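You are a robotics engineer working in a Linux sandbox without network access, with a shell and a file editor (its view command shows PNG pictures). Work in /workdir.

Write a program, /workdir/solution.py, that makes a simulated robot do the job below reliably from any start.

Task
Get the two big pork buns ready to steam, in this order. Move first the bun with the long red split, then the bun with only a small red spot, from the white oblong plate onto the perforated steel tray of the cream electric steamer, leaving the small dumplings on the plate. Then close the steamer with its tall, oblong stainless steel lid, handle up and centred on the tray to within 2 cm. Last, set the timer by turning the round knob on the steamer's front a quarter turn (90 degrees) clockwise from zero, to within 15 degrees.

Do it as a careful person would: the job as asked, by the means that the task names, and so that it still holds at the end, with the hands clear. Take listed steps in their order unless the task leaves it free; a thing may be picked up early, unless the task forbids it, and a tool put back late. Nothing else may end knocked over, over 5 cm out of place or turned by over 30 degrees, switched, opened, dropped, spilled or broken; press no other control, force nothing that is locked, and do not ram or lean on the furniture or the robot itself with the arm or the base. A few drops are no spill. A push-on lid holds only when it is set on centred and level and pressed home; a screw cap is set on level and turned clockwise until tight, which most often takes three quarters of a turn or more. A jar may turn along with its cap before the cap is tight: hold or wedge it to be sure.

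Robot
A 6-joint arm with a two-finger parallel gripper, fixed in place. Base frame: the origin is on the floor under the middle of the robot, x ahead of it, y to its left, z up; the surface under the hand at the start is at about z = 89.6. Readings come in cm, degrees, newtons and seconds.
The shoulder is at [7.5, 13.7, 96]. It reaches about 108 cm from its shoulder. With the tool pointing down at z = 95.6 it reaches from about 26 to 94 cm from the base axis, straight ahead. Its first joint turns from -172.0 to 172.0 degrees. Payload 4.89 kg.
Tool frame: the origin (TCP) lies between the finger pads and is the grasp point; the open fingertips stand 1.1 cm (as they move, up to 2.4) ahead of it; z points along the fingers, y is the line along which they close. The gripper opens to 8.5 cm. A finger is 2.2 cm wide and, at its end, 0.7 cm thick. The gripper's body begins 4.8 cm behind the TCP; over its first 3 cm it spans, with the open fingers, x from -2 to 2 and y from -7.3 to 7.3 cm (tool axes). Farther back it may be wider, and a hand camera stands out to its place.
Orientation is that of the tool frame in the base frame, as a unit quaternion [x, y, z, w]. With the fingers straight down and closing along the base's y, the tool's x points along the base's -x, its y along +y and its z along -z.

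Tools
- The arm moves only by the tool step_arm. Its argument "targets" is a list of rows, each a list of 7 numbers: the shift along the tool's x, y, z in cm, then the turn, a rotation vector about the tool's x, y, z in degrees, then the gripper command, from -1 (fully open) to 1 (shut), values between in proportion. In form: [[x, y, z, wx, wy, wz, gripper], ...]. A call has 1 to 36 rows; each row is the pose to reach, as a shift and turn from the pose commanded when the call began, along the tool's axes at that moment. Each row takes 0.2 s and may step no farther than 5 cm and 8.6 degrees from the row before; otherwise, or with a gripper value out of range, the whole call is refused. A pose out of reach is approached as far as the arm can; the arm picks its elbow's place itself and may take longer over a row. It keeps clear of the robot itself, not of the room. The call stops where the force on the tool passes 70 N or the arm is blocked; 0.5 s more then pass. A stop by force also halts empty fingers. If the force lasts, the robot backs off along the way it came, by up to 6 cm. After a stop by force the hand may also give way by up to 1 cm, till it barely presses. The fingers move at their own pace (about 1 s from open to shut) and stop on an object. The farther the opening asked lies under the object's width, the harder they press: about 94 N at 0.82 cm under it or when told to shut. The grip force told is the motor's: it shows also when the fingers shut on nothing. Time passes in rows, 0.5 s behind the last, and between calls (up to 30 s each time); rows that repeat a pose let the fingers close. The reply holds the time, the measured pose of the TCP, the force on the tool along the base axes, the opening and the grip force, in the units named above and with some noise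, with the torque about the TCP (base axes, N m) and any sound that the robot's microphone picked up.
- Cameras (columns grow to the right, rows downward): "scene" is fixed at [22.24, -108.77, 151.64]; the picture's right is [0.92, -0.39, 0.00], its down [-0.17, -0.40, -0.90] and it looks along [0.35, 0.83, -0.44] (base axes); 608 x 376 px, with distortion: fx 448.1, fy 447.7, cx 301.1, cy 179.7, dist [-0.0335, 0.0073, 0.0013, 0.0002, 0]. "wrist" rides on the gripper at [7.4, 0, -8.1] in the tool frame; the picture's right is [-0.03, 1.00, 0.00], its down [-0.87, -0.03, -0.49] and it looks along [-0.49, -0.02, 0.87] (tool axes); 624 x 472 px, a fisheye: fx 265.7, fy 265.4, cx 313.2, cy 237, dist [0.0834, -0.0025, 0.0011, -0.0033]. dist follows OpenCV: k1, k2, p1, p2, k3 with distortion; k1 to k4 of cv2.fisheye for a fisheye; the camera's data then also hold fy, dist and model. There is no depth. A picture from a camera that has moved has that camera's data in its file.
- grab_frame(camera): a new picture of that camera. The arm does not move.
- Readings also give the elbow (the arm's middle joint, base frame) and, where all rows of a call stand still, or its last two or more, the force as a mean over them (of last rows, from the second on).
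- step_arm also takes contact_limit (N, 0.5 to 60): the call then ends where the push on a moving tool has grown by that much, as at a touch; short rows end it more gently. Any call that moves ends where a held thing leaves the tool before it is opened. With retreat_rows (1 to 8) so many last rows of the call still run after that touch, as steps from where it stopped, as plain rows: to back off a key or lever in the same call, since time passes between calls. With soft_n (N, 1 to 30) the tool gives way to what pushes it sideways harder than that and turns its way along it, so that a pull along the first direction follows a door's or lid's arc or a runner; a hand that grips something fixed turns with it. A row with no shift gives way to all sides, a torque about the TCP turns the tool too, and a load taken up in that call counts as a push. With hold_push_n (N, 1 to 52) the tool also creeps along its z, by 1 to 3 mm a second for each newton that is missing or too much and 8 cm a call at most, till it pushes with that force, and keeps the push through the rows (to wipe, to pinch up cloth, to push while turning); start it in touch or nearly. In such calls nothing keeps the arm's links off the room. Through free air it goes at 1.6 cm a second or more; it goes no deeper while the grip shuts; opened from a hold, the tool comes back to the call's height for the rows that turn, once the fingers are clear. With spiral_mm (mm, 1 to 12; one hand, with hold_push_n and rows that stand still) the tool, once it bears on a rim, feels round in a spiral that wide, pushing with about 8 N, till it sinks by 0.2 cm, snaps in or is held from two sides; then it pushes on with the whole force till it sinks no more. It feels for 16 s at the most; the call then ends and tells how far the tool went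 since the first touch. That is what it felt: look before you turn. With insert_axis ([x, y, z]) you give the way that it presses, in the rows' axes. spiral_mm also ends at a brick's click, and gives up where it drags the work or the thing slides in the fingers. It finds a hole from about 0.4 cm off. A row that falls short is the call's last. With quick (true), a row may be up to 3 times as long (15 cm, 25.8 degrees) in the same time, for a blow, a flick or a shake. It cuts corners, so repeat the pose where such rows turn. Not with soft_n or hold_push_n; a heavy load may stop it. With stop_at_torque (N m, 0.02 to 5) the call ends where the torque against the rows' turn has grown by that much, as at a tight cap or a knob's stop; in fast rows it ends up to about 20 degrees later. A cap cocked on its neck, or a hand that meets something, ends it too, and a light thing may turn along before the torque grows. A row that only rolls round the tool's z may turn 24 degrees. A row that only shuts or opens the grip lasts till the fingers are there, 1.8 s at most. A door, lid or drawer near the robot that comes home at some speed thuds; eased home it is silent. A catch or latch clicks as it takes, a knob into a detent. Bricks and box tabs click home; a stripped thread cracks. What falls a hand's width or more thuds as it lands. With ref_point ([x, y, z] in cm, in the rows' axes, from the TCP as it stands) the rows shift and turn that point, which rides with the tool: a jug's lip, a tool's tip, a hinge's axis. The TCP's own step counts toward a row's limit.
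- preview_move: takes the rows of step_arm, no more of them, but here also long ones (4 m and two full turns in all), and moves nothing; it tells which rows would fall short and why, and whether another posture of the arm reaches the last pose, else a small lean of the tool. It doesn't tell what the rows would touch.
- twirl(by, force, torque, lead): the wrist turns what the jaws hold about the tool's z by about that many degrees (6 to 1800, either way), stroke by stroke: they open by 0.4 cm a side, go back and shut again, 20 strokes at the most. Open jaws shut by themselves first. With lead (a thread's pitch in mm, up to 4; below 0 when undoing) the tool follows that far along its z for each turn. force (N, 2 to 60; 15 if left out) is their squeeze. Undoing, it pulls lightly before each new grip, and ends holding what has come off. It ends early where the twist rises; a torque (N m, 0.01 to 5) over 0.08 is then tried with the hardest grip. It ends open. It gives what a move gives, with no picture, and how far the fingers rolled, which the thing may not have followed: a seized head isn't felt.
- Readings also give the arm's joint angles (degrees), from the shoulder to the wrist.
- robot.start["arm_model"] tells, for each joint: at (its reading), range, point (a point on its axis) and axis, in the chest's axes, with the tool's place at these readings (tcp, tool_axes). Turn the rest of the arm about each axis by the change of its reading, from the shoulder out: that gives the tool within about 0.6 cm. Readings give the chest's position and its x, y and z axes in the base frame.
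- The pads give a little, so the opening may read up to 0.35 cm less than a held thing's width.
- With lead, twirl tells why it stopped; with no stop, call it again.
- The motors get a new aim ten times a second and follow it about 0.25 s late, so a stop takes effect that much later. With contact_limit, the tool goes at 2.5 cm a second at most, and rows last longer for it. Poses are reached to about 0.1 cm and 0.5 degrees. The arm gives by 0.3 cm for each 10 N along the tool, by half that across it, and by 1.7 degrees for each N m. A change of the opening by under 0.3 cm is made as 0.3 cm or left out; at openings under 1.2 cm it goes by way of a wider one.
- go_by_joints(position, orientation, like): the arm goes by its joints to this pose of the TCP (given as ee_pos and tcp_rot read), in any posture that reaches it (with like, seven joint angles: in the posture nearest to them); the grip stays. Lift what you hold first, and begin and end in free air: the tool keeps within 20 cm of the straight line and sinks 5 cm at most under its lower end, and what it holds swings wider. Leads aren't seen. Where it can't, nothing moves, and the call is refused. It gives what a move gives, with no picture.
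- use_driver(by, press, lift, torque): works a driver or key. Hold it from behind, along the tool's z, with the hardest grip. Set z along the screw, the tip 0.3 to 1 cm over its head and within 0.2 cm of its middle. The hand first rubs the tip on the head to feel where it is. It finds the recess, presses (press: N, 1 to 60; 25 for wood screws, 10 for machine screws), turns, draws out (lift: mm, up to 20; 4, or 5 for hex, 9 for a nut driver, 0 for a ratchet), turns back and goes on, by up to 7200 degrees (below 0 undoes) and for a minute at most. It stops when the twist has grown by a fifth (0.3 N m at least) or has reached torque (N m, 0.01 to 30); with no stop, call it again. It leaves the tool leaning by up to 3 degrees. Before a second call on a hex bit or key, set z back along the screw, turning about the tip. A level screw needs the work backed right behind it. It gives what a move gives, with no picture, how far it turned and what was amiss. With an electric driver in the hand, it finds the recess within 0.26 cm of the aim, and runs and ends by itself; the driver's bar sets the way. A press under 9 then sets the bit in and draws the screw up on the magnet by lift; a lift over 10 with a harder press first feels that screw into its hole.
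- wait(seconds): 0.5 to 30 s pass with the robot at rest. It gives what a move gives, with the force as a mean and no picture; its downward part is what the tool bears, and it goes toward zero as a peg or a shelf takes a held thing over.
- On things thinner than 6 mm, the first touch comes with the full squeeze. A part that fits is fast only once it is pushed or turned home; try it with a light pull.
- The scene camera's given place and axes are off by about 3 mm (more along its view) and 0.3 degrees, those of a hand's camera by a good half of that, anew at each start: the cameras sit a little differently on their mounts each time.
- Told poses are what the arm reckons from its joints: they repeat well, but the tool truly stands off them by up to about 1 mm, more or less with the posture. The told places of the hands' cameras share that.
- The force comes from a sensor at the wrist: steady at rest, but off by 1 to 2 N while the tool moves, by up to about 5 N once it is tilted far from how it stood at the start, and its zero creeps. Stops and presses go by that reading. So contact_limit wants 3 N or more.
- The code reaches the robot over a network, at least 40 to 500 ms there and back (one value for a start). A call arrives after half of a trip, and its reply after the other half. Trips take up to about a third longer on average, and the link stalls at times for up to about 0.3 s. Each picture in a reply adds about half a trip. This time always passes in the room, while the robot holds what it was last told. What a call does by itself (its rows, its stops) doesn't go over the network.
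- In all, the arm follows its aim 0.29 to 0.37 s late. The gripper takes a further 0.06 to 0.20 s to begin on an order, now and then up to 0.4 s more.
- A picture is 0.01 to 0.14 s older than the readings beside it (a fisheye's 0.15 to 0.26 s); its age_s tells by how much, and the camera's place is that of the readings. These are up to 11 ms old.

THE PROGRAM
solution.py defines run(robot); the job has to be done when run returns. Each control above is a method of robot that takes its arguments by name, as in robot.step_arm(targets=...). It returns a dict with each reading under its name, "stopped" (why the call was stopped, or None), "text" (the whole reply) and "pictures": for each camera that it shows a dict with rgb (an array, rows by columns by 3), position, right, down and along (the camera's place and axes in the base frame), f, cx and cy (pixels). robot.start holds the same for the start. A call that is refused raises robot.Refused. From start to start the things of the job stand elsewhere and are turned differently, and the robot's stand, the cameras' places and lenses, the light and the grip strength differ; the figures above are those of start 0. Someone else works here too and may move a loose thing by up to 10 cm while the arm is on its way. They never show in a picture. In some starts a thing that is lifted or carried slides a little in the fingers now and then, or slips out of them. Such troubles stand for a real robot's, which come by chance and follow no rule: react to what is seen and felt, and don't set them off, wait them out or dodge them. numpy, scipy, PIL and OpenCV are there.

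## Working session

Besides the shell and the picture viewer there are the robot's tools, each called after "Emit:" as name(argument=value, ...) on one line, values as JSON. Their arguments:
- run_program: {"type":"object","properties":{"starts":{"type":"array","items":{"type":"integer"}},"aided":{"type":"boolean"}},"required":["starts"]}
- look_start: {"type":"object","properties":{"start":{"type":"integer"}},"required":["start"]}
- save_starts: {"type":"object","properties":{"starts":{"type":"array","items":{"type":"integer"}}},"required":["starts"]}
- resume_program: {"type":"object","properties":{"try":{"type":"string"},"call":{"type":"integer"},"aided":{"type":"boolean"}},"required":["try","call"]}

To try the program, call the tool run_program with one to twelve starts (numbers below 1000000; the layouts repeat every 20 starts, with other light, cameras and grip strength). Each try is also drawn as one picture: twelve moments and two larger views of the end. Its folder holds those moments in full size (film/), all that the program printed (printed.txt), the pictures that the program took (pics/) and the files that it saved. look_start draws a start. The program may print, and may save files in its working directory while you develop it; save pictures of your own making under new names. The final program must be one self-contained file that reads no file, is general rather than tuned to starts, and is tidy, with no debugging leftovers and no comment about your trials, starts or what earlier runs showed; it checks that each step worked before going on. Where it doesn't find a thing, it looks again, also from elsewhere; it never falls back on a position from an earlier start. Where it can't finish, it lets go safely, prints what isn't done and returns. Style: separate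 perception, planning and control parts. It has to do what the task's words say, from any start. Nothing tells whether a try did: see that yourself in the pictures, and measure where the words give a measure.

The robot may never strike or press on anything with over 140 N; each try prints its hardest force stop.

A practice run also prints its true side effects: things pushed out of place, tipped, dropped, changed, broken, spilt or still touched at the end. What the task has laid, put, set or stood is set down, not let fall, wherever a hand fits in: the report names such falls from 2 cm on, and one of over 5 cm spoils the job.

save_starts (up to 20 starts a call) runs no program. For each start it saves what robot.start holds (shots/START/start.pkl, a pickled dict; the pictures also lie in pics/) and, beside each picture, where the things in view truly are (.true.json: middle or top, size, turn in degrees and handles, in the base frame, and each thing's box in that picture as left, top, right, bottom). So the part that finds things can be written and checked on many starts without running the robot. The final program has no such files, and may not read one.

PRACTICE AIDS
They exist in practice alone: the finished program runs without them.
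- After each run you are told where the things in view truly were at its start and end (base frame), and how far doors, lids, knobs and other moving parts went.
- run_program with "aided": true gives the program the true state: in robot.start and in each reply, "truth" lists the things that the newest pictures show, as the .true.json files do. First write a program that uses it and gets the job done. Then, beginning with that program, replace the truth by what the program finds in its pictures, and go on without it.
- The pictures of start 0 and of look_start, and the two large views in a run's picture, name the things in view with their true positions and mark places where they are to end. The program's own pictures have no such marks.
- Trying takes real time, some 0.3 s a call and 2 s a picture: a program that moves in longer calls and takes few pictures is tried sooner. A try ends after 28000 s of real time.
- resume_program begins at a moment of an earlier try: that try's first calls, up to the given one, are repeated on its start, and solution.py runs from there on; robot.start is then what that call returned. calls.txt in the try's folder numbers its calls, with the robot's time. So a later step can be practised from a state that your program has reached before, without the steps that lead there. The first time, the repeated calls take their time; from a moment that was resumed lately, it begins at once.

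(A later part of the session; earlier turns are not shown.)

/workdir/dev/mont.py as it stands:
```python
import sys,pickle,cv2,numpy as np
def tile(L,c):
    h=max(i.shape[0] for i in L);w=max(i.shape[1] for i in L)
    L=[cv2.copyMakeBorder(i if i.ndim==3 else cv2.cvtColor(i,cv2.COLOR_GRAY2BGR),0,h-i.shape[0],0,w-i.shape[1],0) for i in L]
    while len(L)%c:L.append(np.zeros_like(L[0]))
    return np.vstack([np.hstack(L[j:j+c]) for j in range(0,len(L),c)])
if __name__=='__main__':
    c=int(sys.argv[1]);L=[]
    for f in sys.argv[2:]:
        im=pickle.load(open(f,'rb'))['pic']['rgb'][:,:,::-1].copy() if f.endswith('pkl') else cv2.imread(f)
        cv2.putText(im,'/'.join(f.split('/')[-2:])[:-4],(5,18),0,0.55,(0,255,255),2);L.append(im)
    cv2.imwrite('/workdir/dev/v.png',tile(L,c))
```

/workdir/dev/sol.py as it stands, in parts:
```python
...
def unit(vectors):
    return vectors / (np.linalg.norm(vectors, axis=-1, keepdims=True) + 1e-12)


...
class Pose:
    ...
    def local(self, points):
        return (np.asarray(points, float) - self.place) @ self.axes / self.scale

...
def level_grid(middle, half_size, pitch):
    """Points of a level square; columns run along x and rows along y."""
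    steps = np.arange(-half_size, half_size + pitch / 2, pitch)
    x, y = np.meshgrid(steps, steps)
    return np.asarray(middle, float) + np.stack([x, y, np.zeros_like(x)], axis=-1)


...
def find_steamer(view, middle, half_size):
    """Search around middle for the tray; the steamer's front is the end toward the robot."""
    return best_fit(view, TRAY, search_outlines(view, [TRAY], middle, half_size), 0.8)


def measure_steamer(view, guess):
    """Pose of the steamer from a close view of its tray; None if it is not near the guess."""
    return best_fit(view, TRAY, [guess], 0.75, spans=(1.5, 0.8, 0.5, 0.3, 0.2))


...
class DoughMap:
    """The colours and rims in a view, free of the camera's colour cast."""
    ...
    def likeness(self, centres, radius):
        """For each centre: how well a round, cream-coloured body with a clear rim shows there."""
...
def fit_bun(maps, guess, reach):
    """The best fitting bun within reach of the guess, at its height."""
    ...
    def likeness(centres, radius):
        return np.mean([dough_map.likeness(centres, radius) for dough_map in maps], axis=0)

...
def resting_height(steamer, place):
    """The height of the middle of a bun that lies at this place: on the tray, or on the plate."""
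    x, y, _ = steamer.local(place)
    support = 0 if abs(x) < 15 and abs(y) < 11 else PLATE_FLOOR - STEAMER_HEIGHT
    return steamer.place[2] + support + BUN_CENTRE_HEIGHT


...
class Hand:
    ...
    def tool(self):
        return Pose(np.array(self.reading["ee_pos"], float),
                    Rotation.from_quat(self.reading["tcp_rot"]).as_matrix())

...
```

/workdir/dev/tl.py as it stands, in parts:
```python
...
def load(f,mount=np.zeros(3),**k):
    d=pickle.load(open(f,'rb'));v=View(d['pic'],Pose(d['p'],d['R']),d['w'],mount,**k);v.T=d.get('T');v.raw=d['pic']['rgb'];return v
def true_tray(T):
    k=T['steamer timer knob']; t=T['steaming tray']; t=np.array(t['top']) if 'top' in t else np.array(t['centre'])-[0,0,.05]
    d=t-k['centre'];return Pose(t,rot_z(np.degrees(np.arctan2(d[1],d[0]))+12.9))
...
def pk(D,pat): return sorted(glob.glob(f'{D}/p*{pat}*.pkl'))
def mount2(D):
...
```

```bash
cd /workdir/dev && cat s4.py; cat wrap.py; cat build.sh; cat lg.sh
```

```text
# ======================================================================================
# Control
# ======================================================================================

ATTEMPTS = 6
TIMER_GOAL = 90.0


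class Failure(Exception):
    """A step of the job cannot be done."""


class Hand:
    """Moves the tool, works the gripper and takes pictures."""

    def __init__(self, robot):
        self.robot, self.reading = robot, robot.start
        self.grip = -1.0
        self.mounts = []

    @property
    def tool(self):
        return Pose(np.array(self.reading["ee_pos"], float),
                    Rotation.from_quat(self.reading["tcp_rot"]).as_matrix())

    @property
    def opening(self):
        return self.reading["grip_width"]

    def try_move(self, goal, step=4.0, turn=8.0, **limits):
        """Go straight to the goal, easing in and out; tells whether the tool got there."""
        shift, spin = self.tool.local(goal.place), rot_vector(self.tool.axes.T @ goal.axes)
        count = np.ceil(max(np.linalg.norm(shift) / step, np.linalg.norm(spin) / turn))
        count = int(np.clip(count, 1, 34))
        shares = np.cumsum([0.5] + [1.0] * (count - 1) + [0.5, 0.0]) / count
        rows = [[*row, self.grip] for row in np.outer(shares, [*shift, *spin]).tolist()]
        self.reading = self.robot.step_arm(targets=rows, **limits)
        return not self.reading["stopped"] and np.linalg.norm(self.tool.place - goal.place) < 1.5

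    def move(self, goal, **options):
        if not self.try_move(goal, **options):
            raise Failure(f"the arm fell short ({self.reading['stopped'] or 'out of reach'})")

    def rise(self, height, **options):
        if self.tool.place[2] < height - 0.3:
            self.move(self.tool.at_height(height), **options)

    def travel(self, goal, safe_height):
        """Go to the goal, keeping above safe_height while moving across."""
        self.rise(safe_height)
        self.move(goal.at_height(max(safe_height, goal.place[2])))
        if goal.place[2] < safe_height:
            self.move(goal, step=2.5)

    def flip_wrist(self, goal):
        """Go to the goal in the posture that points the tool ahead with the camera on top."""
        self.reading = self.robot.go_by_joints(
            position=goal.place.tolist(),
            orientation=Rotation.from_matrix(goal.axes).as_quat().tolist(),
            like=[self.reading["joint angles"][0], 0, 0, 120, 20, -90, 0])

    def set_opening(self, width):
        self.grip = float(1 - 2 * width / MAX_OPENING)
        self.reading = self.robot.step_arm(targets=[[0, 0, 0, 0, 0, 0, self.grip]] * 2)

    def feels_something(self):
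        """Whether the fingers press on anything; the reading is noisy, so it is repeated."""
        for _ in range(4):
            if self.reading["finger_force"] > 0.55:
                return True
            self.reading = self.robot.wait(seconds=0.5)
        return False

    def look(self):
        self.reading = self.robot.wait(seconds=0.5)
        picture = self.robot.grab_frame(camera="wrist")["pictures"]["wrist"]
        if self.grip == -1 and self.opening > MAX_OPENING - 0.1 and len(self.mounts) < 7:
            mount = measure_mount(picture, self.tool)
            self.mounts += [] if mount is None else [mount]
        mount = np.median(self.mounts, axis=0) if self.mounts else np.zeros(3)
        return View(picture, self.tool, self.opening, mount)


class Kitchen:
    """Where the things were last seen, and the looking about that finds them."""

    def __init__(self, hand):
        self.hand = hand
        self.steamer = self.lid = self.appliances = None
        self.buns = {}

    @property
    def counter(self):
        return self.steamer.place[2] - STEAMER_HEIGHT if self.steamer else ROUGH_COUNTER_HEIGHT

    @property
    def safe_height(self):
        lid_top = self.lid.at(LID_HANDLE)[2] if self.lid else 0
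        return max(self.counter + TRAVEL_HEIGHT, lid_top + 5)

    def blocks_around(self, kind):
        blocks = steamer_blocks(self.steamer) + (lid_blocks(self.lid) if self.lid else [])
        blocks += [self.appliances] if self.appliances else []
        return blocks + [bun_block(bun) for other, bun in self.buns.items() if other != kind]

    def look_from(self, tool):
        self.hand.travel(tool, self.safe_height)
        if self.hand.grip > -1:
            self.hand.set_opening(MAX_OPENING)
        return self.hand.look()

    def look_at_tray(self, aside=0.0):
        view = self.look_from(vantage(self.steamer.at([-1, aside, 0]), 18, self.steamer.yaw, 17))
        self.steamer = track_steamer(view, self.steamer) or self.steamer
        return view

    def locate_steamer(self):
        for bearing, lean in ((-3, 30), (-25, 30), (18, 30), (-12, 10), (-45, 30)):
            heading = rot_z(bearing)
            view = self.look_from(Pose(heading @ [66, 0, self.counter + 38], downward(bearing, lean)))
            guess = find_steamer(view, heading @ [80, 0, self.counter + STEAMER_HEIGHT], 24)
            if guess:
                view = self.look_from(vantage(guess.at([-1, 0, 0]), 18, guess.yaw, 17))
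                self.steamer = measure_steamer(view, guess)
                if self.steamer:
                    return
        raise Failure("the steamer was not found")

    def locate_lid(self):
        """Search the counter for the lid; tells whether it was found."""
        for x, y in ((46, -46), (46, -20), (42, -62), (48, 5), (58, -40)):
            middle = np.array([x, y, self.counter])
            lid = find_lid(self.look_from(vantage(middle, 38)), middle, 30)
            if lid:
                self.lid = lid
                return True
        return False

    def note_buns(self, view):
        """Record the buns that the view shows; returns their kinds."""
        buns = find_buns(view, self.steamer)
        seen = []
        for kind in (SPLIT_BUN, SPOT_BUN):
            bun = next((bun for bun in buns if kind.fits(bun)), None)
            if bun:
                self.buns[kind] = bun
                seen.append(kind)
        return seen

    def sees_bun_closely(self, kind):
        for aside in (4, -5):
            centre = self.buns[kind].centre
            if lies_on_tray(self.buns[kind], self.steamer):
                view = self.look_at_tray(min(aside, 0))
            else:
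                view = self.look_from(vantage(centre + [-5, aside, 0], 22, self.steamer.yaw))
            if kind in self.note_buns(view) and level_distance(self.buns[kind].centre, centre) < 12:
                return True
        return False

    def locate_bun(self, kind):
        if kind in self.buns and self.sees_bun_closely(kind):
            return self.buns[kind]
        for x, y in ((68, -28), (66, -44), (62, -10), (52, -28), (56, 8)):
            view = self.look_from(vantage(np.array([x, y, self.counter]), 32, lean=8))
            if kind in self.note_buns(view) and self.sees_bun_closely(kind):
                return self.buns[kind]
        raise Failure(f"{kind.name} was not found")

    def survey(self):
        self.locate_steamer()
        self.locate_lid()
        self.locate_bun(SPLIT_BUN)
        if SPOT_BUN not in self.buns:
            self.locate_bun(SPOT_BUN)
        rear_bun = max(self.buns.values(), key=lambda bun: self.steamer.local(bun.centre)[0])
        self.appliances = appliance_block(self.steamer, rear_bun)


def pick_bun(kitchen, kind):
    """Take the bun and lift it a little; tells whether it is in the fingers."""
    hand = kitchen.hand

    def best_grasp():
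        return bun_grasps(kitchen.buns[kind], kitchen.steamer.yaw, kitchen.blocks_around(kind))[0]

    def still_there():
        bun = fit_bun([DoughMap(hand.look())], kitchen.buns[kind].centre, 1.2)
        if bun.likeness > LEAST_LIKENESS:
            kitchen.buns[kind] = bun
        return bun.likeness > LEAST_LIKENESS

    hand.travel(best_grasp().backed(12), kitchen.safe_height)
    if not (hand.try_move(best_grasp().backed(5.5), contact_limit=6) and still_there()):
        return False
    grasp = replace(hand.tool, place=kitchen.buns[kind].centre + BUN_GRIP_RISE * UP)
    hand.set_opening(kind.loose)
    if (hand.try_move(grasp.backed(3), contact_limit=6)
            and hand.try_move(grasp, step=0.35, contact_limit=3.5) and still_there()):
        hand.set_opening(kind.snug)
    hand.move(hand.tool.backed(4), step=1.0)
    return hand.feels_something()


def place_bun(kitchen, kind):
    """Carry the held bun to the tray and set it down; ends early if it slips out."""
    hand, steamer = kitchen.hand, kitchen.steamer
    goal = bun_set_down(steamer, kind.slot)
    height = steamer.place[2] + 7.5
    raised = hand.tool.backed(max(0, height - hand.tool.place[2])).at_height(height)
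    before_tray = bun_set_down(steamer, -11).at_height(height)
    for waypoint in (raised, before_tray, goal.shifted(2.5 * UP)):
        hand.move(waypoint, step=2.0)
        if not hand.feels_something():
            return
    hand.try_move(goal, step=0.3, contact_limit=3.5)
    hand.set_opening(kind.loose + 0.3)
    kitchen.buns[kind] = replace(kitchen.buns[kind], centre=goal.place - BUN_GRIP_RISE * UP)
    hand.move(hand.tool.backed(6), step=2.0)


def load_bun(kitchen, kind):
    attempts = 0
    while not lies_on_tray(kitchen.locate_bun(kind), kitchen.steamer):
        if attempts == ATTEMPTS:
            raise Failure(f"{kind.name} could not be carried over")
        attempts += 1
        if pick_bun(kitchen, kind):
            place_bun(kitchen, kind)


def holds_handle(hand):
    return abs(hand.opening - HANDLE_WIDTH) < 0.7


def lid_from_above(kitchen):
    """Measure the lid where it was last seen, or else find it anew."""
    for _ in range(3):
        if kitchen.lid:
            grasp = handle_grasp(kitchen.lid, handle_lean(kitchen.lid, kitchen.steamer))
            view = kitchen.look_from(grasp.backed(8))
            lid = measure_lid(view, kitchen.lid) or find_lid(view, kitchen.lid.place, 12)
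            if lid:
                kitchen.lid = lid
                return lid
        if not kitchen.locate_lid():
            break
    raise Failure("the lid was not found standing handle up")


def pick_lid(kitchen):
    """Take the lid by its handle; tells whether the fingers hold it."""
    hand = kitchen.hand
    lean = handle_lean(kitchen.lid, kitchen.steamer)

    def still_there():
        lid = measure_lid(hand.look(), kitchen.lid)
        stayed = lid and level_distance(lid.place, kitchen.lid.place) < 0.8
        kitchen.lid = lid or kitchen.lid
        return stayed

    if not (hand.try_move(handle_grasp(kitchen.lid, lean).backed(4.5), step=2.0) and still_there()):
        return False
    hand.set_opening(6)
    if hand.try_move(handle_grasp(kitchen.lid, lean), contact_limit=6) and still_there():
        hand.set_opening(0)
        if holds_handle(hand):
            return True
    release_lid(hand)
    return False


def release_lid(hand):
    hand.set_opening(7)
    hand.move(hand.tool.backed(6), step=2.0)


def place_lid(kitchen):
    """Carry the held lid over the steamer and lower it into its seat; ends early if it slips out."""
    hand = kitchen.hand

    def carry(lid, **options):
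        start = hand.tool
        arrived = hand.try_move(carried(start, kitchen.lid, lid), **options)
        kitchen.lid = carried(kitchen.lid, start, hand.tool)
        return arrived and holds_handle(hand)

    def measure():
        kitchen.lid = measure_held_lid(hand.look(), kitchen.lid) or kitchen.lid

    if not carry(kitchen.lid.shifted(2 * UP), step=1.0):
        return
    if not carry(kitchen.lid.at_height(lid_over(kitchen.steamer, 7).place[2]), step=2.0):
        return
    if level_distance(kitchen.lid.place, kitchen.steamer.place) > 15:
        if not carry(lid_over(kitchen.steamer, 7, -32), step=2.5, turn=4.0):
            return
        kitchen.steamer = track_steamer(hand.look(), kitchen.steamer, TRAY_REAR) or kitchen.steamer
    if not carry(lid_over(kitchen.steamer, 7, -2), step=2.0):
        return
    for _ in range(3):
        measure()
        if not carry(lid_over(kitchen.steamer, 4), step=1.0, turn=2.0):
            return
        measure()
        carry(lid_over(kitchen.steamer, 2.5), step=0.5, turn=2.0, contact_limit=8)
        carry(lid_over(kitchen.steamer, -1), step=0.3, contact_limit=8)
        if kitchen.lid.place[2] < lid_over(kitchen.steamer, 0.5).place[2]:
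            return
        carry(lid_over(kitchen.steamer, 5), step=1.0)


def lower_and_let_go(kitchen):
    """Set what the hand holds down on whatever is under it, and open the fingers."""
    hand = kitchen.hand
    if hand.opening > 1 and hand.feels_something():
        hand.try_move(hand.tool.at_height(kitchen.counter + 3), step=0.4, contact_limit=4)
    release_lid(hand)


def close_lid(kitchen):
    attempts = 0
    while not is_seated(lid_from_above(kitchen), kitchen.steamer):
        if attempts == ATTEMPTS:
            raise Failure("the lid could not be seated")
        attempts += 1
        if pick_lid(kitchen):
            place_lid(kitchen)
            lower_and_let_go(kitchen)


def timer_reading(kitchen):
    """Face the knob, refine its place and read it."""
    for distance, aside, above in ((4.5, 0, 0), (8, -3, 1), (6, 2, 0), (11, 0, 3)):
        kitchen.hand.move(knob_pose(kitchen.steamer, distance, 0, aside, above), contact_limit=10)
        view = kitchen.hand.look()
        steamer = measure_panel(view, kitchen.steamer)
        angle = read_timer(view, steamer) if steamer else None
        if angle is not None:
            kitchen.steamer = steamer
            return angle
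    raise Failure("the timer's knob could not be read")


def turn_knob(kitchen, angle):
    hand, steamer = kitchen.hand, kitchen.steamer
    hand.move(knob_pose(steamer, 4, -angle / 2), contact_limit=10)
    if hand.try_move(knob_pose(steamer, 1.0, -angle / 2), step=0.5, contact_limit=6):
        hand.set_opening(KNOB_WIDTH - 0.3)
        hand.try_move(knob_pose(steamer, 1.0, angle / 2), turn=5.0)
        hand.set_opening(KNOB_WIDTH + 1.9)
    hand.move(hand.tool.backed(3.5), step=1.5)


def set_timer(kitchen):
    hand, steamer = kitchen.hand, kitchen.steamer
    hand.travel(Pose(steamer.at([-32, 0, 22]), downward(steamer.yaw)), kitchen.safe_height)
    hand.set_opening(KNOB_WIDTH + 1.9)
    hand.flip_wrist(knob_pose(steamer, 13, above=14))
    attempts = 0
    while abs(missing := TIMER_GOAL - timer_reading(kitchen)) > 7:
        if attempts == ATTEMPTS:
            raise Failure("the knob could not be turned to its mark")
        attempts += 1
        turn_knob(kitchen, float(np.clip(missing, -100, 100)))
    hand.move(knob_pose(kitchen.steamer, 14, above=12), step=2.0)


def run(robot):
    kitchen = Kitchen(Hand(robot))
    steps = [(f"move {SPLIT_BUN.name} onto the tray", lambda: load_bun(kitchen, SPLIT_BUN)),
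             (f"move {SPOT_BUN.name} onto the tray", lambda: load_bun(kitchen, SPOT_BUN)),
             ("close the steamer", lambda: close_lid(kitchen)),
             ("set the timer", lambda: set_timer(kitchen))]
    try:
        kitchen.survey()
        while steps:
            steps[0][1]()
            print("Done:", steps.pop(0)[0])
    except (Failure, robot.Refused) as trouble:
        print(f"Stopped: {trouble}. Not done: {'; '.join(name for name, _ in steps)}.")
        with suppress(Failure, robot.Refused):
            lower_and_let_go(kitchen)


# ---- development wrapper (not part of the final program) ----
import pickle as _pk, traceback as _tb, sys as _sys, time as _time
np.set_printoptions(precision=2, suppress=True, linewidth=200)
_run = run
_f = None
def _s(x):
    if isinstance(x, Pose): return 'P(%s y%.1f t%.1f)' % (x.place, x.yaw, x.tilt)
    if isinstance(x, Bun): return 'B(%s r%.2f l%.2f m%.1f)' % (x.centre, x.radius, x.likeness, x.mark)
    if isinstance(x, (list, tuple)): return '[' + ' '.join(_s(i) for i in x) + ']'
    if isinstance(x, Fit): return '%s s%.2f' % (_s(x.pose), x.support)
    return '%.2f' % x if isinstance(x, float) else str(x)
def _log(*a):
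    print(*a, file=_f, flush=True)
_sup = []
_fit = fit_outline
def fit_outline(*a, **k):
    r = _fit(*a, **k); _sup.append(r.support); return r
def _traced(name):
    g = globals()[name]
    def f(*a, **k):
        _sup.clear(); r = g(*a, **k)
        if _sys._getframe(1).f_code.co_name not in ('find_buns',):
            _log('   ', name, _s(r), 's%.2f' % max(_sup) if _sup else '')
        return r
    globals()[name] = f
for _n in list(globals()):
    if _n.startswith(('find_', 'measure_', 'track_', 'read_', 'fit_bun', 'search_bun')): _traced(_n)
class _Proxy:
    def __init__(s, r):
        s.r = r; s.start = r.start; s.Refused = r.Refused; s.last = r.start; s.n = 0; s.calls = 0; s.T = {}
    def __getattr__(s, name):
        def f(**k):
            r = getattr(s.r, name)(**k); s.calls += 1
            st = [x for x in _tb.extract_stack()[:-1] if x.name not in ('try_move', 'move', 'travel', 'rise', 'look', 'look_from', 'carry', 'set_opening')][-1]
            who = '%d %s:%d' % (s.calls, st.name, st.lineno)
            if 'ee_pos' in r:
                s.last = r
                if name != 'wait' or 'feel' in who:
                    _log(who, name[:4], 't', r['time'], np.array(r['ee_pos']), 'F', r['ft_force'], 'w', r['grip_width'], 'ff', r['finger_force'], (r['stopped'] or '')[:60])
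            else:
                t = r.get('truth') or []
                t = t.get('things', []) if isinstance(t, dict) else t
                for x in t:
                    o = s.T.get(x['name']); key = 'centre' if 'centre' in x else 'top'
                    if any(w in x['name'] for w in ('bun', 'steel st', 'tray', 'timer', 'plate')) and (not o or np.linalg.norm(np.subtract(o.get('centre', o.get('top')), x[key])) > .25 or abs(o.get('now', 0) - x.get('now', 0)) > 1):
                        _log('    TRUE', x['name'][:16], {k_: v for k_, v in x.items() if k_ in ('centre', 'top', 'yaw', 'tilt', 'now')})
                    s.T[x['name']] = x
                l = s.last; fn = 'p%02d_%s' % (s.n, st.name); s.n += 1
                _pk.dump(dict(pic=r['pictures'][k['camera']], T=dict(s.T), p=np.array(l['ee_pos']), R=Rotation.from_quat(l['tcp_rot']).as_matrix(), w=l['grip_width']), open(fn + '.pkl', 'wb'))
                _log(who, 'PIC', fn)
            return r
        return f
def run(robot):
    global _f
    _f = open('log.txt', 'w')
    try: _run(_Proxy(robot))
    except Exception:
        _log(_tb.format_exc()); raise
#!/bin/bash
# build.sh [final]
cd /workdir/dev
if [ "$1" = final ]; then cat s1.py s2.py s3.py s4.py > ../solution.py; else cat s1.py s2.py s3.py s4.py wrap.py > ../solution.py; fi
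python3 -c "import sys;sys.path.insert(0,'/workdir');sys.dont_write_bytecode=True;import solution" && wc -l ../solution.py
#!/bin/bash
# lg.sh RUNDIR from_call to_call : compact log
awk -v a=$2 -v b=$3 '/^[0-9]/{c=$1} c>=a&&c<=b' /workdir/runs/$1/log.txt | grep -v -E "mount|TRUE (oblong|steaming|steamer t)" | sed -E 's/ step t / /; s/ +/ /g; s/[,'"'"']//g; s/stopped in row/STOP/; s/^[0-9]+ [a-z_]+:[0-9]+ PIC (p[0-9]+).*/\1/; s/:[0-9]+ / /' | cut -c1-135
```

```bash
cd /workdir; ls runs | tail -30; cat dev/tl.py; cat dev/st.py
```

```text
002_start3
003_start3
004_start3
005_start3
006_start10
006_start11
006_start17
006_start19
006_start2
006_start5
007_start3
007_start33
007_start42
008_start20
008_start21
008_start24
008_start26
008_start27
008_start28
008_start29
008_start32
008_start34
008_start35
008_start36
008_start38
009_start21
009_start28
import sys,pickle,glob,time,os
sys.path.insert(0,'/workdir/dev')
src=''.join(open(f).read() for f in sorted(glob.glob('/workdir/dev/s[0-9].py')))
open('/workdir/dev/sol.py','w').write(src)
from sol import *
from mont import tile
np.set_printoptions(precision=2,suppress=True,linewidth=170)
LN='stainless steel steamer lid'
def load(f,mount=np.zeros(3),**k):
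    d=pickle.load(open(f,'rb'));v=View(d['pic'],Pose(d['p'],d['R']),d['w'],mount,**k);v.T=d.get('T');v.raw=d['pic']['rgb'];return v
def true_tray(T):
    k=T['steamer timer knob']; t=T['steaming tray']; t=np.array(t['top']) if 'top' in t else np.array(t['centre'])-[0,0,.05]
    d=t-k['centre'];return Pose(t,rot_z(np.degrees(np.arctan2(d[1],d[0]))+12.9))
def true_lid(T):
    L=T[LN];c=np.array(L['centre']);u=unit(np.array(L['handles'][0])-c)
    return Pose(c-8.6*u,rot(np.degrees(np.cross(UP,u)))@rot_z(wrap(L['yaw']-90+45,180)-45))
def draw(v,ol,pose,im=None,col=(0,255,0),k=1):
    if im is None: im=cv2.resize(v.raw[:,:,::-1],None,fx=k,fy=k,interpolation=cv2.INTER_CUBIC)
    for p in v.project(pose.at(ol.points if hasattr(ol,'points') else ol)): cv2.circle(im,tuple(np.round((p+.5)*k-.5).astype(int)),0 if k<2 else 1,col,-1)
    return im
def show(L,c,k=1):
    a=tile(L,c);cv2.imwrite('/workdir/dev/v.png',cv2.resize(a,None,fx=k,fy=k,interpolation=cv2.INTER_AREA))
RUNS=sorted(glob.glob('/workdir/runs/006_*'))
def mount_of(D,names=('over','tray1','tray2','tray3','split_0_high','split_0_mid')):
    o=[]
    for n in names:
        d=pickle.load(open(f'{D}/{n}.pkl','rb'));m=measure_mount(d['pic'],Pose(d['p'],d['R']))
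        if m is not None:o.append(m)
    return np.median(o,0)
def pk(D,pat): return sorted(glob.glob(f'{D}/p*{pat}*.pkl'))
def mount2(D):
    o=[]
    for f in pk(D,''):
        d=pickle.load(open(f,'rb'))
        if d['w']>8.4:
            m=measure_mount(d['pic'],Pose(d['p'],d['R']))
            if m is not None:o.append(m)
        if len(o)==7:break
    return np.median(o,0) if o else np.zeros(3)
import re,glob,sys,numpy as np
E=[];H=[];B=[];F=[];S={}
for f in [f for a in sys.argv[1:] for f in glob.glob(f'/workdir/runs/{a}*/log.txt')]:
    for l in open(f):
        m=re.search(r' w ([\d.]+) ff ([\d.]+)',l)
        if m:
            w,ff=map(float,m.groups())
            if w>5:E.append(ff)
            elif w>3.5 and ('bun' in l or 'feels' in l or 'holds' in l):H.append(ff)
        b=re.findall(r'r([\d.]+) l([-\d.]+) m([\d.]+)',l)
        if 'find_buns' in l:
            B+=b
            if len(b)>2:print(f,l[:200])
        elif b:F+=b
        m=re.match(r'\s+(\w+) .* s([\d.]+)$',l)
        if m:S.setdefault(m[1],[]).append(float(m[2]))
q=lambda a:np.percentile(a,[0,2,10,50,90,98,100]).round(2)
B=np.array(B,float);F=np.array(F,float)
print('empty',len(E),q(E),'held',len(H),q(H))
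print('marks',q(B[B[:,2]>1.6,2]),q(B[B[:,2]<=1.6,2]),'like',q(B[:,1]),'close',q(F[:,1]))
for k,v in S.items():print(k,len(v),q(v))
```

View /workdir/start0/pics/000_scene.png

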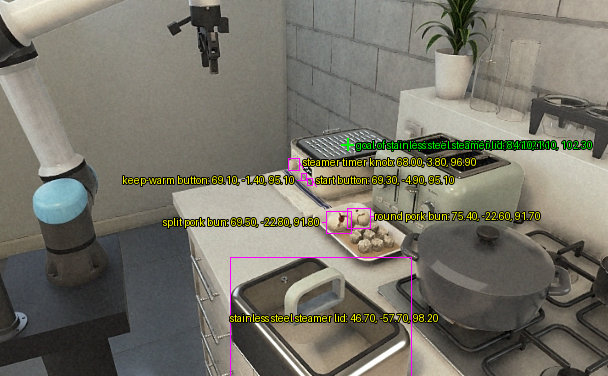

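```bash
cd /workdir/dev && ./lg.sh 007_start33 1 200 | cut -c1-120 | awk 'NR<=175'
```

```text
1 locate_steamer 3.2 [ 65.94 -3.55 127.58] F [0.6 0.0 0.5] w 8.51 ff 0.1 
 TRUE split pork bun {centre: [70.6 -20.9 92.8]}
 TRUE round pork bun {centre: [76.4 -20.6 92.7]}
 TRUE stainless steel {centre: [51.2 -23.8 99.1] yaw: -6.0 tilt: 0}
 TRUE left browning di {centre: [83.1 -20.0 101.3] now: 48.0}
 TRUE food steamer {centre: [84.9 3.2 96.8] yaw: -86.0 tilt: 0}
 TRUE left toaster lev {centre: [94.2 -21.8 102.4] now: -0.0}
 TRUE shumai dumpling {centre: [73.5 -25.9 92.3]}
p00
 find_steamer P([ 84.71 3.09 103.22] y3.5 t0.0) s0.98
4 locate_steamer 7.0 [ 80.7 2.9 121.29] F [0.1 -0.1 0.3] w 8.51 ff 0.1 
 TRUE blue-striped tea {centre: [87.6 3.9 90.7]}
 TRUE steamer cord {centre: [106.8 7.5 91.5]}
p01
 measure_steamer P([ 84.82 3.14 103.31] y3.5 t0.0) s1.00
7 locate_lid 12.6 [ 54.64 -45.98 128.74] F [0.1 0.3 0.8] w 8.51 ff 0.1 
 TRUE dutch oven lid {centre: [81.5 -57.2 106.3] yaw: -48.0 tilt: 0}
 TRUE dutch oven {centre: [81.5 -57.2 99.7] yaw: -48.0 tilt: 0}
 TRUE right browning d {centre: [85.1 -36.2 101.3] now: 48.0}
 TRUE shumai dumpling {centre: [71.6 -32.3 92.3]}
 TRUE shumai dumpling {centre: [74.5 -32.9 92.2]}
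 TRUE shumai dumpling {centre: [71.3 -28.2 92.3]}
 TRUE shumai dumpling {centre: [74.5 -29.2 92.4]}
p02
 find_lid P([ 51.14 -23.81 90.68] y-96.5 t0.8) s0.94
10 locate_bun 17.2 [ 70.09 -28.06 122.61] F [0.2 -0.5 0.2] w 8.51 ff 0.0 
 TRUE shumai dumpling {centre: [71.3 -28.2 92.3]}
 TRUE shumai dumpling {centre: [73.5 -25.9 92.3]}
 TRUE shumai dumpling {centre: [74.5 -29.2 92.4]}
 TRUE shumai dumpling {centre: [71.6 -32.3 92.3]}
 TRUE shumai dumpling {centre: [74.5 -32.9 92.2]}
 TRUE shumai dumpling {centre: [77.4 -26.0 92.1]}
p03
 find_buns [B([ 67.37 -22.25 104.91] r3.09 l1.04 m1.7) B([ 71.42 -21.32 104.91] r3.09 l0.90 m0.5)] 
 find_buns [B([ 70.62 -21.05 92.81] r3.12 l1.37 m2.5) B([ 77.05 -21.74 92.81] r2.98 l1.13 m0.8)] 
13 sees_bun_closely 20.8 [ 69.37 -16.75 114.82] F [0.4 -0.6 0.0] w 8.51 ff 0.1 
 TRUE shumai dumpling {centre: [73.5 -25.9 92.3]}
 TRUE shumai dumpling {centre: [71.3 -28.2 92.3]}
 TRUE shumai dumpling {centre: [77.4 -26.0 92.1]}
 TRUE shumai dumpling {centre: [74.5 -29.2 92.4]}
p04
 find_buns [B([ 67.3 -18.28 104.91] r3.09 l1.12 m1.3)] 
 find_buns [B([ 70.61 -21.05 92.81] r3.03 l1.44 m2.3) B([ 76.42 -20.81 92.81] r2.88 l1.19 m0.9)] 
16 sees_bun_closely 23.9 [ 69.3 -16.87 114.78] F [0.3 -0.5 0.0] w 8.51 ff 0.0 
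 TRUE shumai dumpling {centre: [73.5 -25.9 92.3]}
 TRUE shumai dumpling {centre: [71.3 -28.2 92.3]}
 TRUE shumai dumpling {centre: [77.4 -26.0 92.1]}
 TRUE shumai dumpling {centre: [74.5 -29.2 92.4]}
p05
 find_buns [B([ 67.36 -18.25 104.91] r3.10 l1.09 m1.3)] 
 find_buns [B([ 70.64 -21.04 92.81] r3.04 l1.44 m2.2) B([ 76.39 -20.86 92.81] r2.90 l1.18 m0.9)] 
19 pick_bun 27.2 [ 73.14 -20.82 114.64] F [-0.3 -0.1 0.1] w 8.51 ff 0.1 
20 pick_bun 29.2 [ 73.07 -20.87 105.79] F [-0.1 -0.5 0.2] w 8.51 ff 0.1 
21 pick_bun 32.9 [ 71.8 -21.01 99.4 ] F [0.2 0.2 -0.1] w 8.51 ff 0.1 
 TRUE shumai dumpling {centre: [73.5 -25.9 92.3]}
 TRUE shumai dumpling {centre: [71.3 -28.2 92.3]}
 TRUE shumai dumpling {centre: [77.4 -26.0 92.1]}
 TRUE baking paper {centre: [74.2 -27.6 91.2]}
 TRUE shumai dumpling {centre: [74.5 -29.2 92.4]}
 TRUE shumai dumpling {centre: [78.4 -29.3 92.3]}
 TRUE shumai dumpling {centre: [71.6 -32.3 92.3]}
p06
 fit_bun B([ 70.73 -20.9 92.81] r3.13 l1.35 m0.0) 
24 pick_bun 36.0 [ 71.79 -21. 99.4 ] F [0.1 0.1 0.2] w 7.24 ff 0.1 
25 pick_bun 38.1 [ 71.31 -20.84 96.94] F [-0.1 -0.2 0.3] w 7.24 ff 0.0 
26 pick_bun 41.1 [ 70.75 -20.89 94.03] F [-0.3 0.0 0.0] w 7.24 ff 0.1 
 TRUE shumai dumpling {centre: [73.5 -25.9 92.3]}
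 TRUE shumai dumpling {centre: [71.3 -28.2 92.3]}
 TRUE shumai dumpling {centre: [77.4 -26.0 92.1]}
 TRUE shumai dumpling {centre: [74.5 -29.2 92.4]}
 TRUE shumai dumpling {centre: [78.4 -29.3 92.3]}
 TRUE shumai dumpling {centre: [71.6 -32.3 92.3]}
 TRUE shumai dumpling {centre: [74.5 -32.9 92.2]}
p07
 fit_bun B([ 70.78 -21.01 92.81] r3.08 l1.37 m0.0) 
29 pick_bun 48.6 [ 70.75 -20.89 94.04] F [-0.4 0.0 0.6] w 4.45 ff 1.4 
30 pick_bun 50.7 [ 71.55 -20.83 97.89] F [-0.1 -0.1 -0.9] w 4.45 ff 1.1 
31 place_bun 53.3 [ 74.28 -20.63 110.82] F [0.1 -0.2 -0.3] w 4.45 ff 0.8 
32 place_bun 57.1 [ 73.86 2.48 110.71] F [0.4 -0.3 0.1] w 4.45 ff 0.5 
33 feels_something wait t 58.3 [ 73.87 2.46 110.7 ] F [0.3 -0.1 0.0] w 4.45 ff 1.1 
34 place_bun 60.9 [ 87.32 3.33 108.53] F [0.4 -0.1 -0.1] w 4.45 ff 0.7 
35 place_bun 63.9 [ 87.33 3.31 106.04] F [0.9 0.2 1.8] w 4.45 ff 0.8 
36 place_bun 65.8 [ 87.34 3.32 106.05] F [-0.1 -0.4 0.2] w 7.56 ff 0.0 
37 place_bun 67.6 [ 86.1 3.21 111.91] F [0.4 0.0 0.1] w 7.56 ff 0.0 
38 look_at_tray 69.0 [ 86.1 3.21 114.58] F [0.5 -0.1 0.3] w 7.56 ff 0.1 
39 look_at_tray 70.9 [ 80.86 2.85 121.37] F [0.6 -0.5 0.5] w 7.56 ff 0.1 
40 look_at_tray 72.3 [ 80.86 2.86 121.37] F [0.9 -0.4 0.3] w 8.51 ff 0.0 
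 TRUE split pork bun {centre: [87.9 3.3 104.9]}
p08
 track_steamer P([ 84.82 3.14 103.31] y3.5 t0.0) s0.99
 find_buns [B([ 87.74 3.41 104.91] r3.15 l1.55 m2.7) B([ 74.86 -10.88 104.91] r3.10 l1.17 m0.5)] 
 find_buns [B([95.44 3.87 92.81] r3.14 l1.08 m4.3) B([ 76.33 -20.53 92.81] r2.88 l1.42 m0.8)] 
43 sees_bun_closely 76.3 [ 74.88 -16.25 114.82] F [0.4 0.3 0.3] w 8.51 ff 0.0 
 TRUE shumai dumpling {centre: [73.5 -25.9 92.3]}
 TRUE shumai dumpling {centre: [77.4 -26.0 92.1]}
p09
 find_buns [] 
 find_buns [B([ 76.23 -20.67 92.81] r2.92 l1.29 m0.9)] 
46 pick_bun 79.6 [ 73.75 -20.86 114.62] F [0.5 -0.2 0.2] w 8.51 ff 0.0 
47 pick_bun 81.6 [ 73.8 -20.88 105.75] F [0.4 -0.4 0.8] w 8.51 ff 0.1 
48 pick_bun 85.3 [ 75.05 -20.7 99.32] F [0.1 0.2 0.6] w 8.51 ff 0.1 
 TRUE shumai dumpling {centre: [73.5 -25.9 92.3]}
 TRUE shumai dumpling {centre: [77.4 -26.0 92.1]}
 TRUE shumai dumpling {centre: [71.3 -28.2 92.3]}
 TRUE shumai dumpling {centre: [74.5 -29.2 92.4]}
 TRUE shumai dumpling {centre: [78.4 -29.3 92.3]}
p10
 fit_bun B([ 76.18 -20.93 92.81] r2.98 l1.19 m0.0) 
51 pick_bun 88.5 [ 75.05 -20.7 99.33] F [0.4 0.2 0.4] w 6.71 ff 0.1 
52 pick_bun 90.5 [ 75.59 -20.98 96.99] F [0.8 0.0 0.8] w 6.71 ff 0.0 
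53 pick_bun 93.5 [ 76.17 -20.9 94.04] F [0.6 0.2 1.2] w 6.71 ff 0.1 
 TRUE shumai dumpling {centre: [77.5 -26.0 92.1]}
 TRUE shumai dumpling {centre: [73.5 -25.9 92.3]}
 TRUE shumai dumpling {centre: [74.5 -29.2 92.4]}
 TRUE shumai dumpling {centre: [78.4 -29.3 92.3]}
 TRUE shumai dumpling {centre: [71.3 -28.2 92.3]}
p11
 fit_bun B([ 76.52 -20.71 92.81] r2.86 l1.38 m0.0) 
56 pick_bun 97.7 [ 76.15 -20.91 94.08] F [0.5 0.1 1.0] w 3.67 ff 1.9 
57 pick_bun 99.7 [ 75.34 -20.95 97.93] F [0.2 -0.3 0.1] w 3.67 ff 1.1 
58 place_bun 102.3 [ 72.63 -21.08 110.82] F [0.3 -0.2 -0.5] w 3.67 ff 1.5 
59 place_bun 106.0 [ 73.84 2.5 110.77] F [0.5 -0.7 0.1] w 3.67 ff 1.4 
60 place_bun 108.0 [ 79.9 2.83 108.57] F [0.5 -0.4 -0.3] w 3.67 ff 1.1 
61 place_bun 111.0 [ 79.81 2.83 106.04] F [0.6 0.1 2.3] w 3.67 ff 1.0 
62 place_bun 112.9 [ 79.82 2.83 105.94] F [0.5 -0.4 0.3] w 7.0 ff 0.1 
63 place_bun 114.9 [ 78.55 2.75 111.86] F [0.4 -0.3 -0.1] w 7.0 ff 0.0 
64 look_at_tray 116.3 [ 78.55 2.73 114.57] F [0.1 -0.6 0.0] w 7.0 ff 0.0 
65 look_at_tray 118.0 [ 80.85 2.84 121.3 ] F [0.5 -0.4 -0.1] w 7.0 ff 0.1 
66 look_at_tray 119.6 [ 80.84 2.84 121.31] F [0.5 -0.5 -0.1] w 8.48 ff 0.0 
 TRUE round pork bun {centre: [80.2 2.9 104.7]}
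p12
 track_steamer P([ 84.82 3.14 103.31] y3.5 t0.0) s1.00
 find_buns [B([ 87.75 3.42 104.91] r3.15 l1.53 m2.7) B([ 80. 2.68 104.91] r2.89 l1.59 m1.1)] 
 find_buns [B([95.68 3.85 92.81] r3.13 l1.06 m4.4) B([86.82 3.16 92.81] r3.00 l1.20 m1.7)] 
69 lid_from_above 124.4 [ 51.33 -21.35 114.79] F [0.4 0.0 -0.1] w 8.48 ff 0.1 
 TRUE shumai dumpling {centre: [73.5 -25.9 92.3]}
 TRUE shumai dumpling {centre: [71.6 -32.3 92.3]}
 TRUE shumai dumpling {centre: [74.5 -29.2 92.4]}
 TRUE shumai dumpling {centre: [74.5 -32.9 92.2]}
 TRUE shumai dumpling {centre: [77.4 -26.0 92.1]}
p13
 measure_lid P([ 50.98 -23.7 90.65] y-96.4 t0.8) s0.89
72 pick_lid 127.6 [ 51.4 -22.42 111.27] F [-0.2 0.4 0.6] w 8.48 ff 0.1 
 TRUE shumai dumpling {centre: [71.3 -28.2 92.3]}
 TRUE shumai dumpling {centre: [73.5 -25.9 92.3]}
 TRUE shumai dumpling {centre: [71.6 -32.3 92.3]}
 TRUE shumai dumpling {centre: [74.5 -29.2 92.4]}
 TRUE shumai dumpling {centre: [74.5 -32.9 92.2]}
 TRUE shumai dumpling {centre: [77.4 -26.0 92.1]}
p14
 measure_lid P([ 51.04 -23.71 90.63] y-96.5 t0.6) s0.85
75 pick_lid 130.9 [ 51.41 -22.41 111.27] F [-0.1 0.4 0.5] w 5.99 ff 0.1 
76 pick_lid 133.7 [ 51.15 -23.92 107.06] F [0.1 0.2 0.7] w 5.99 ff 0.1 
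 TRUE shumai dumpling {centre: [71.3 -28.2 92.3]}
 TRUE shumai dumpling {centre: [71.6 -32.3 92.3]}
 TRUE shumai dumpling {centre: [73.5 -25.9 92.3]}
 TRUE shumai dumpling {centre: [74.5 -29.2 92.4]}
 TRUE shumai dumpling {centre: [74.5 -32.9 92.2]}
 TRUE shumai dumpling {centre: [77.4 -26.0 92.1]}
 TRUE shumai dumpling {centre: [78.4 -29.3 92.3]}
 TRUE shumai dumpling {centre: [77.7 -32.6 92.3]}
p15
 measure_lid P([ 51.16 -23.74 90.57] y-96.4 t0.5) s0.85
79 pick_lid 137.4 [ 51.15 -23.91 107.04] F [0.5 0.9 0.3] w 2.23 ff 78.6 
80 place_lid 139.3 [ 51.19 -23.92 109.01] F [-0.1 0.0 -7.1] w 2.23 ff 78.3 
81 place_lid 142.3 [ 51.19 -23.99 125.79] F [0.0 0.0 -7.6] w 2.23 ff 77.8 
82 place_lid 148.5 [ 53.13 1.27 125.74] F [0.6 -1.0 -7.0] w 2.23 ff 78.4 
 TRUE stainless steel {centre: [53.0 1.3 117.8] yaw: 93.0 tilt: 1}
p16
 track_steamer P([ 84.82 3.14 103.31] y3.5 t0.0) s0.93
85 place_lid 154.4 [ 83.11 3.09 125.73] F [0.4 -0.1 -6.7] w 2.2 ff 78.4 
 TRUE stainless steel {centre: [82.3 3.1 117.5] yaw: 94.0 tilt: 6}
 TRUE toaster {centre: [97.5 -26.4 100.2] yaw: -83.0 tilt: 0}
p17
 measure_held_lid P([ 81.26 3.08 109.08] y3.5 t7.3) s0.89
```

```bash
cd /workdir/dev && cat exp1.py; cat ../runs/009_start28/printed.txt | head -50; ls ../runs/009_start28 | head -20
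```

```text
def run(robot):
    np.set_printoptions(precision=2, suppress=True, linewidth=200)
    f = open('log.txt', 'w')
    k = Kitchen(Hand(robot)); h = k.hand
    def true():
        t = robot.grab_frame(camera='wrist')['truth']; t = t.get('things') if isinstance(t, dict) else t
        L = [x for x in t if x['name'].startswith('stainless')][0]
        c = np.array(L['centre']); u = unit(np.array(L['handles'][0]) - c)
        return Pose(c - 8.6 * u, rot(np.degrees(np.cross(UP, u))) @ rot_z(wrap(L['yaw'] - 45, 180) - 45))
    k.locate_lid()
    for lean, depth, w in ((20, 0, 0), (20, .4, 0), (20, -.5, 0), (20, .4, 1.9), (0, 0, 0), (8, 0, 0), (14, 0, 0), (26, 0, 0), (32, 0, 0), (42, 0, 0), (20, 0, 0)):
        l = true(); g = handle_grasp(l, lean).backed(HANDLE_GRIP_DEPTH - depth)
        h.move(g.backed(5)); h.set_opening(5); h.move(g, step=1); h.set_opening(w)
        print('lean', lean, 'depth', depth, 'ask', w, 'w', h.opening, 'ff', h.reading['finger_force'], end=' ', file=f)
        def rep():
            p = true(); print('| %.0f z%.1f w%.2f' % (rot_vector(rot_z(-p.yaw) @ p.axes)[1], h.tool.local(p.at(LID_HANDLE))[2], h.opening), end=' ', file=f); return p
        h.move(g.shifted(2 * UP), step=1); h.move(g.shifted(18 * UP), step=2); rep()
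        h.move(Pose(g.place + [0, 35, 18], rot_z(70) @ g.axes), step=2.5, turn=4); rep()
        h.reading = robot.wait(seconds=8); rep()
        h.move(g.shifted(8 * UP), step=2.5, turn=4); p = rep()
        print(file=f, flush=True)
        t = h.tool
        h.move(carried(t, p, l.shifted(2 * UP))); h.try_move(carried(t, p, l.shifted(-UP)), contact_limit=6)
        release_lid(h)
Traceback (most recent call last):
  File "solution.py", line 1150, in run
    h.move(g.shifted(2 * UP), step=1); h.move(g.shifted(18 * UP), step=2); rep()
                                       ~~~~~~^^^^^^^^^^^^^^^^^^^^^^^^^^^^
  File "solution.py", line 790, in move
    raise Failure(f"the arm fell short ({self.reading['stopped'] or 'out of reach'})")
<run_path>.Failure: the arm fell short (stopped in row 6: the held thing left the tool; the commanded pose is now the measured one)
calls.txt
film
film.png
log.txt
pics
printed.txt
solution.py
```

```bash
cd /workdir/dev && cat > t40.py <<'E'
from tl import *
import collections
S=collections.defaultdict(set)
for D in sorted(glob.glob('/workdir/runs/00[78]_*')):
    f=pk(D,'')[5];T=pickle.load(open(f,'rb'))['T']
    for n in T:
        if any(w in n for w in('bun','steamer','tray','plate')) and 'size' in T[n]: S[n].add(tuple(T[n]['size']))
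for n in S: print(n,sorted(S[n])[:6],len(S[n]))
# false positive level of an unmarked search
R=[]
for D in sorted(glob.glob('/workdir/runs/008_*')):
    m=mount2(D);T0=None
    for f in pk(D,''):
        T0=pickle.load(open(f,'rb'))['T']
        if 'steaming tray' in T0 and 'steamer timer knob' in T0:break
    try: st=true_tray(T0)
    except Exception as e:
        v=load(pk(D,'locate_steamer')[0],m);g=find_steamer(v,np.array([80,-4,102.3]),24);st=measure_steamer(load(pk(D,'locate_steamer')[1],m),g)
    for f in pk(D,'locate_bun')[:1]+pk(D,'sees_bun')[:3:2]+pk(D,'look_at_tray')[:1]+pk(D,'locate_lid')[:1]:
        v=load(f,m);dm=DoughMap(v);t=time.time()
        mid=v.tool.place.copy()
        c=level_grid(mid,18,0.6).reshape(-1,3);c[:,2]=[resting_height(st,p) for p in c]
        ok=np.ones(len(c),bool)
        for n in v.T:
            if 'bun' in n:
                b=np.array(v.T[n]['centre']);ok&=np.linalg.norm(np.cross(unit(c-v.place),b-v.place),axis=1)>3.5
        L=dm.likeness(c,3.0);i=np.where(ok,L,-9).argmax();b=fit_bun([dm],c[i],0.6)
        R.append((b.likeness,D[-2:],os.path.basename(f),st.local(b.centre).round(0),L[~ok].max().round(2) if (~ok).any() else 0,round(time.time()-t,1)))
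for r in sorted(R,key=lambda r:-r[0])[:14]:print(r)
print(np.percentile([r[0] for r in R],[10,50,90]))
E
python3 t40.py
```

```text
steaming tray [(16.8, 25.4)] 1
stainless steel steamer lid [(20.2, 28.2, 17.2)] 1
food steamer [(23.8, 29.7, 12.3)] 1
oblong dumpling plate [(23.2, 15.1, 2.3), (23.3, 15.0, 2.2), (23.3, 15.4, 2.2), (23.3, 15.8, 2.2), (23.4, 14.7, 2.2), (23.6, 15.0, 2.3)] 15
(1.3233330750106893, '29', 'p02_locate_lid.pkl', array([-34., -52., -11.]), 0, 0.1)
(1.267914288021044, '26', 'p02_locate_lid.pkl', array([-33., -51., -10.]), 0, 0.1)
(1.2381499730192909, '24', 'p02_locate_lid.pkl', array([-43., -45., -11.]), np.float64(1.26), 0.1)
(1.2220894168070964, '38', 'p02_locate_lid.pkl', array([-43., -45., -11.]), np.float64(1.18), 0.1)
(1.1775749801767705, '27', 'p02_locate_lid.pkl', array([-33., -35., -10.]), np.float64(1.24), 0.1)
(1.167343192214755, '34', 'p09_sees_bun_closely.pkl', array([  1., -25., -11.]), np.float64(1.26), 0.1)
(1.1614898471866615, '21', 'p02_locate_lid.pkl', array([-37., -43., -10.]), np.float64(1.23), 0.1)
(1.1470520639323134, '34', 'p03_locate_bun.pkl', array([  1., -27., -10.]), np.float64(1.29), 0.1)
(1.1469898668431604, '28', 'p02_locate_lid.pkl', array([-33., -31., -10.]), np.float64(0.78), 0.1)
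(1.1428585119608454, '35', 'p02_locate_lid.pkl', array([-15., -36., -10.]), 0, 0.1)
(1.1416160274692946, '20', 'p02_locate_lid.pkl', array([-15., -36., -10.]), 0, 0.1)
(1.1401650111723605, '21', 'p04_sees_bun_closely.pkl', array([-14., -30., -10.]), np.float64(1.37), 0.1)
(1.1366275574534443, '36', 'p04_sees_bun_closely.pkl', array([-14., -30., -11.]), np.float64(1.35), 0.1)
(1.1284108877926171, '26', 'p06_sees_bun_closely.pkl', array([-14., -30., -10.]), np.float64(1.29), 0.1)
[0.83 1.08 1.16]
```

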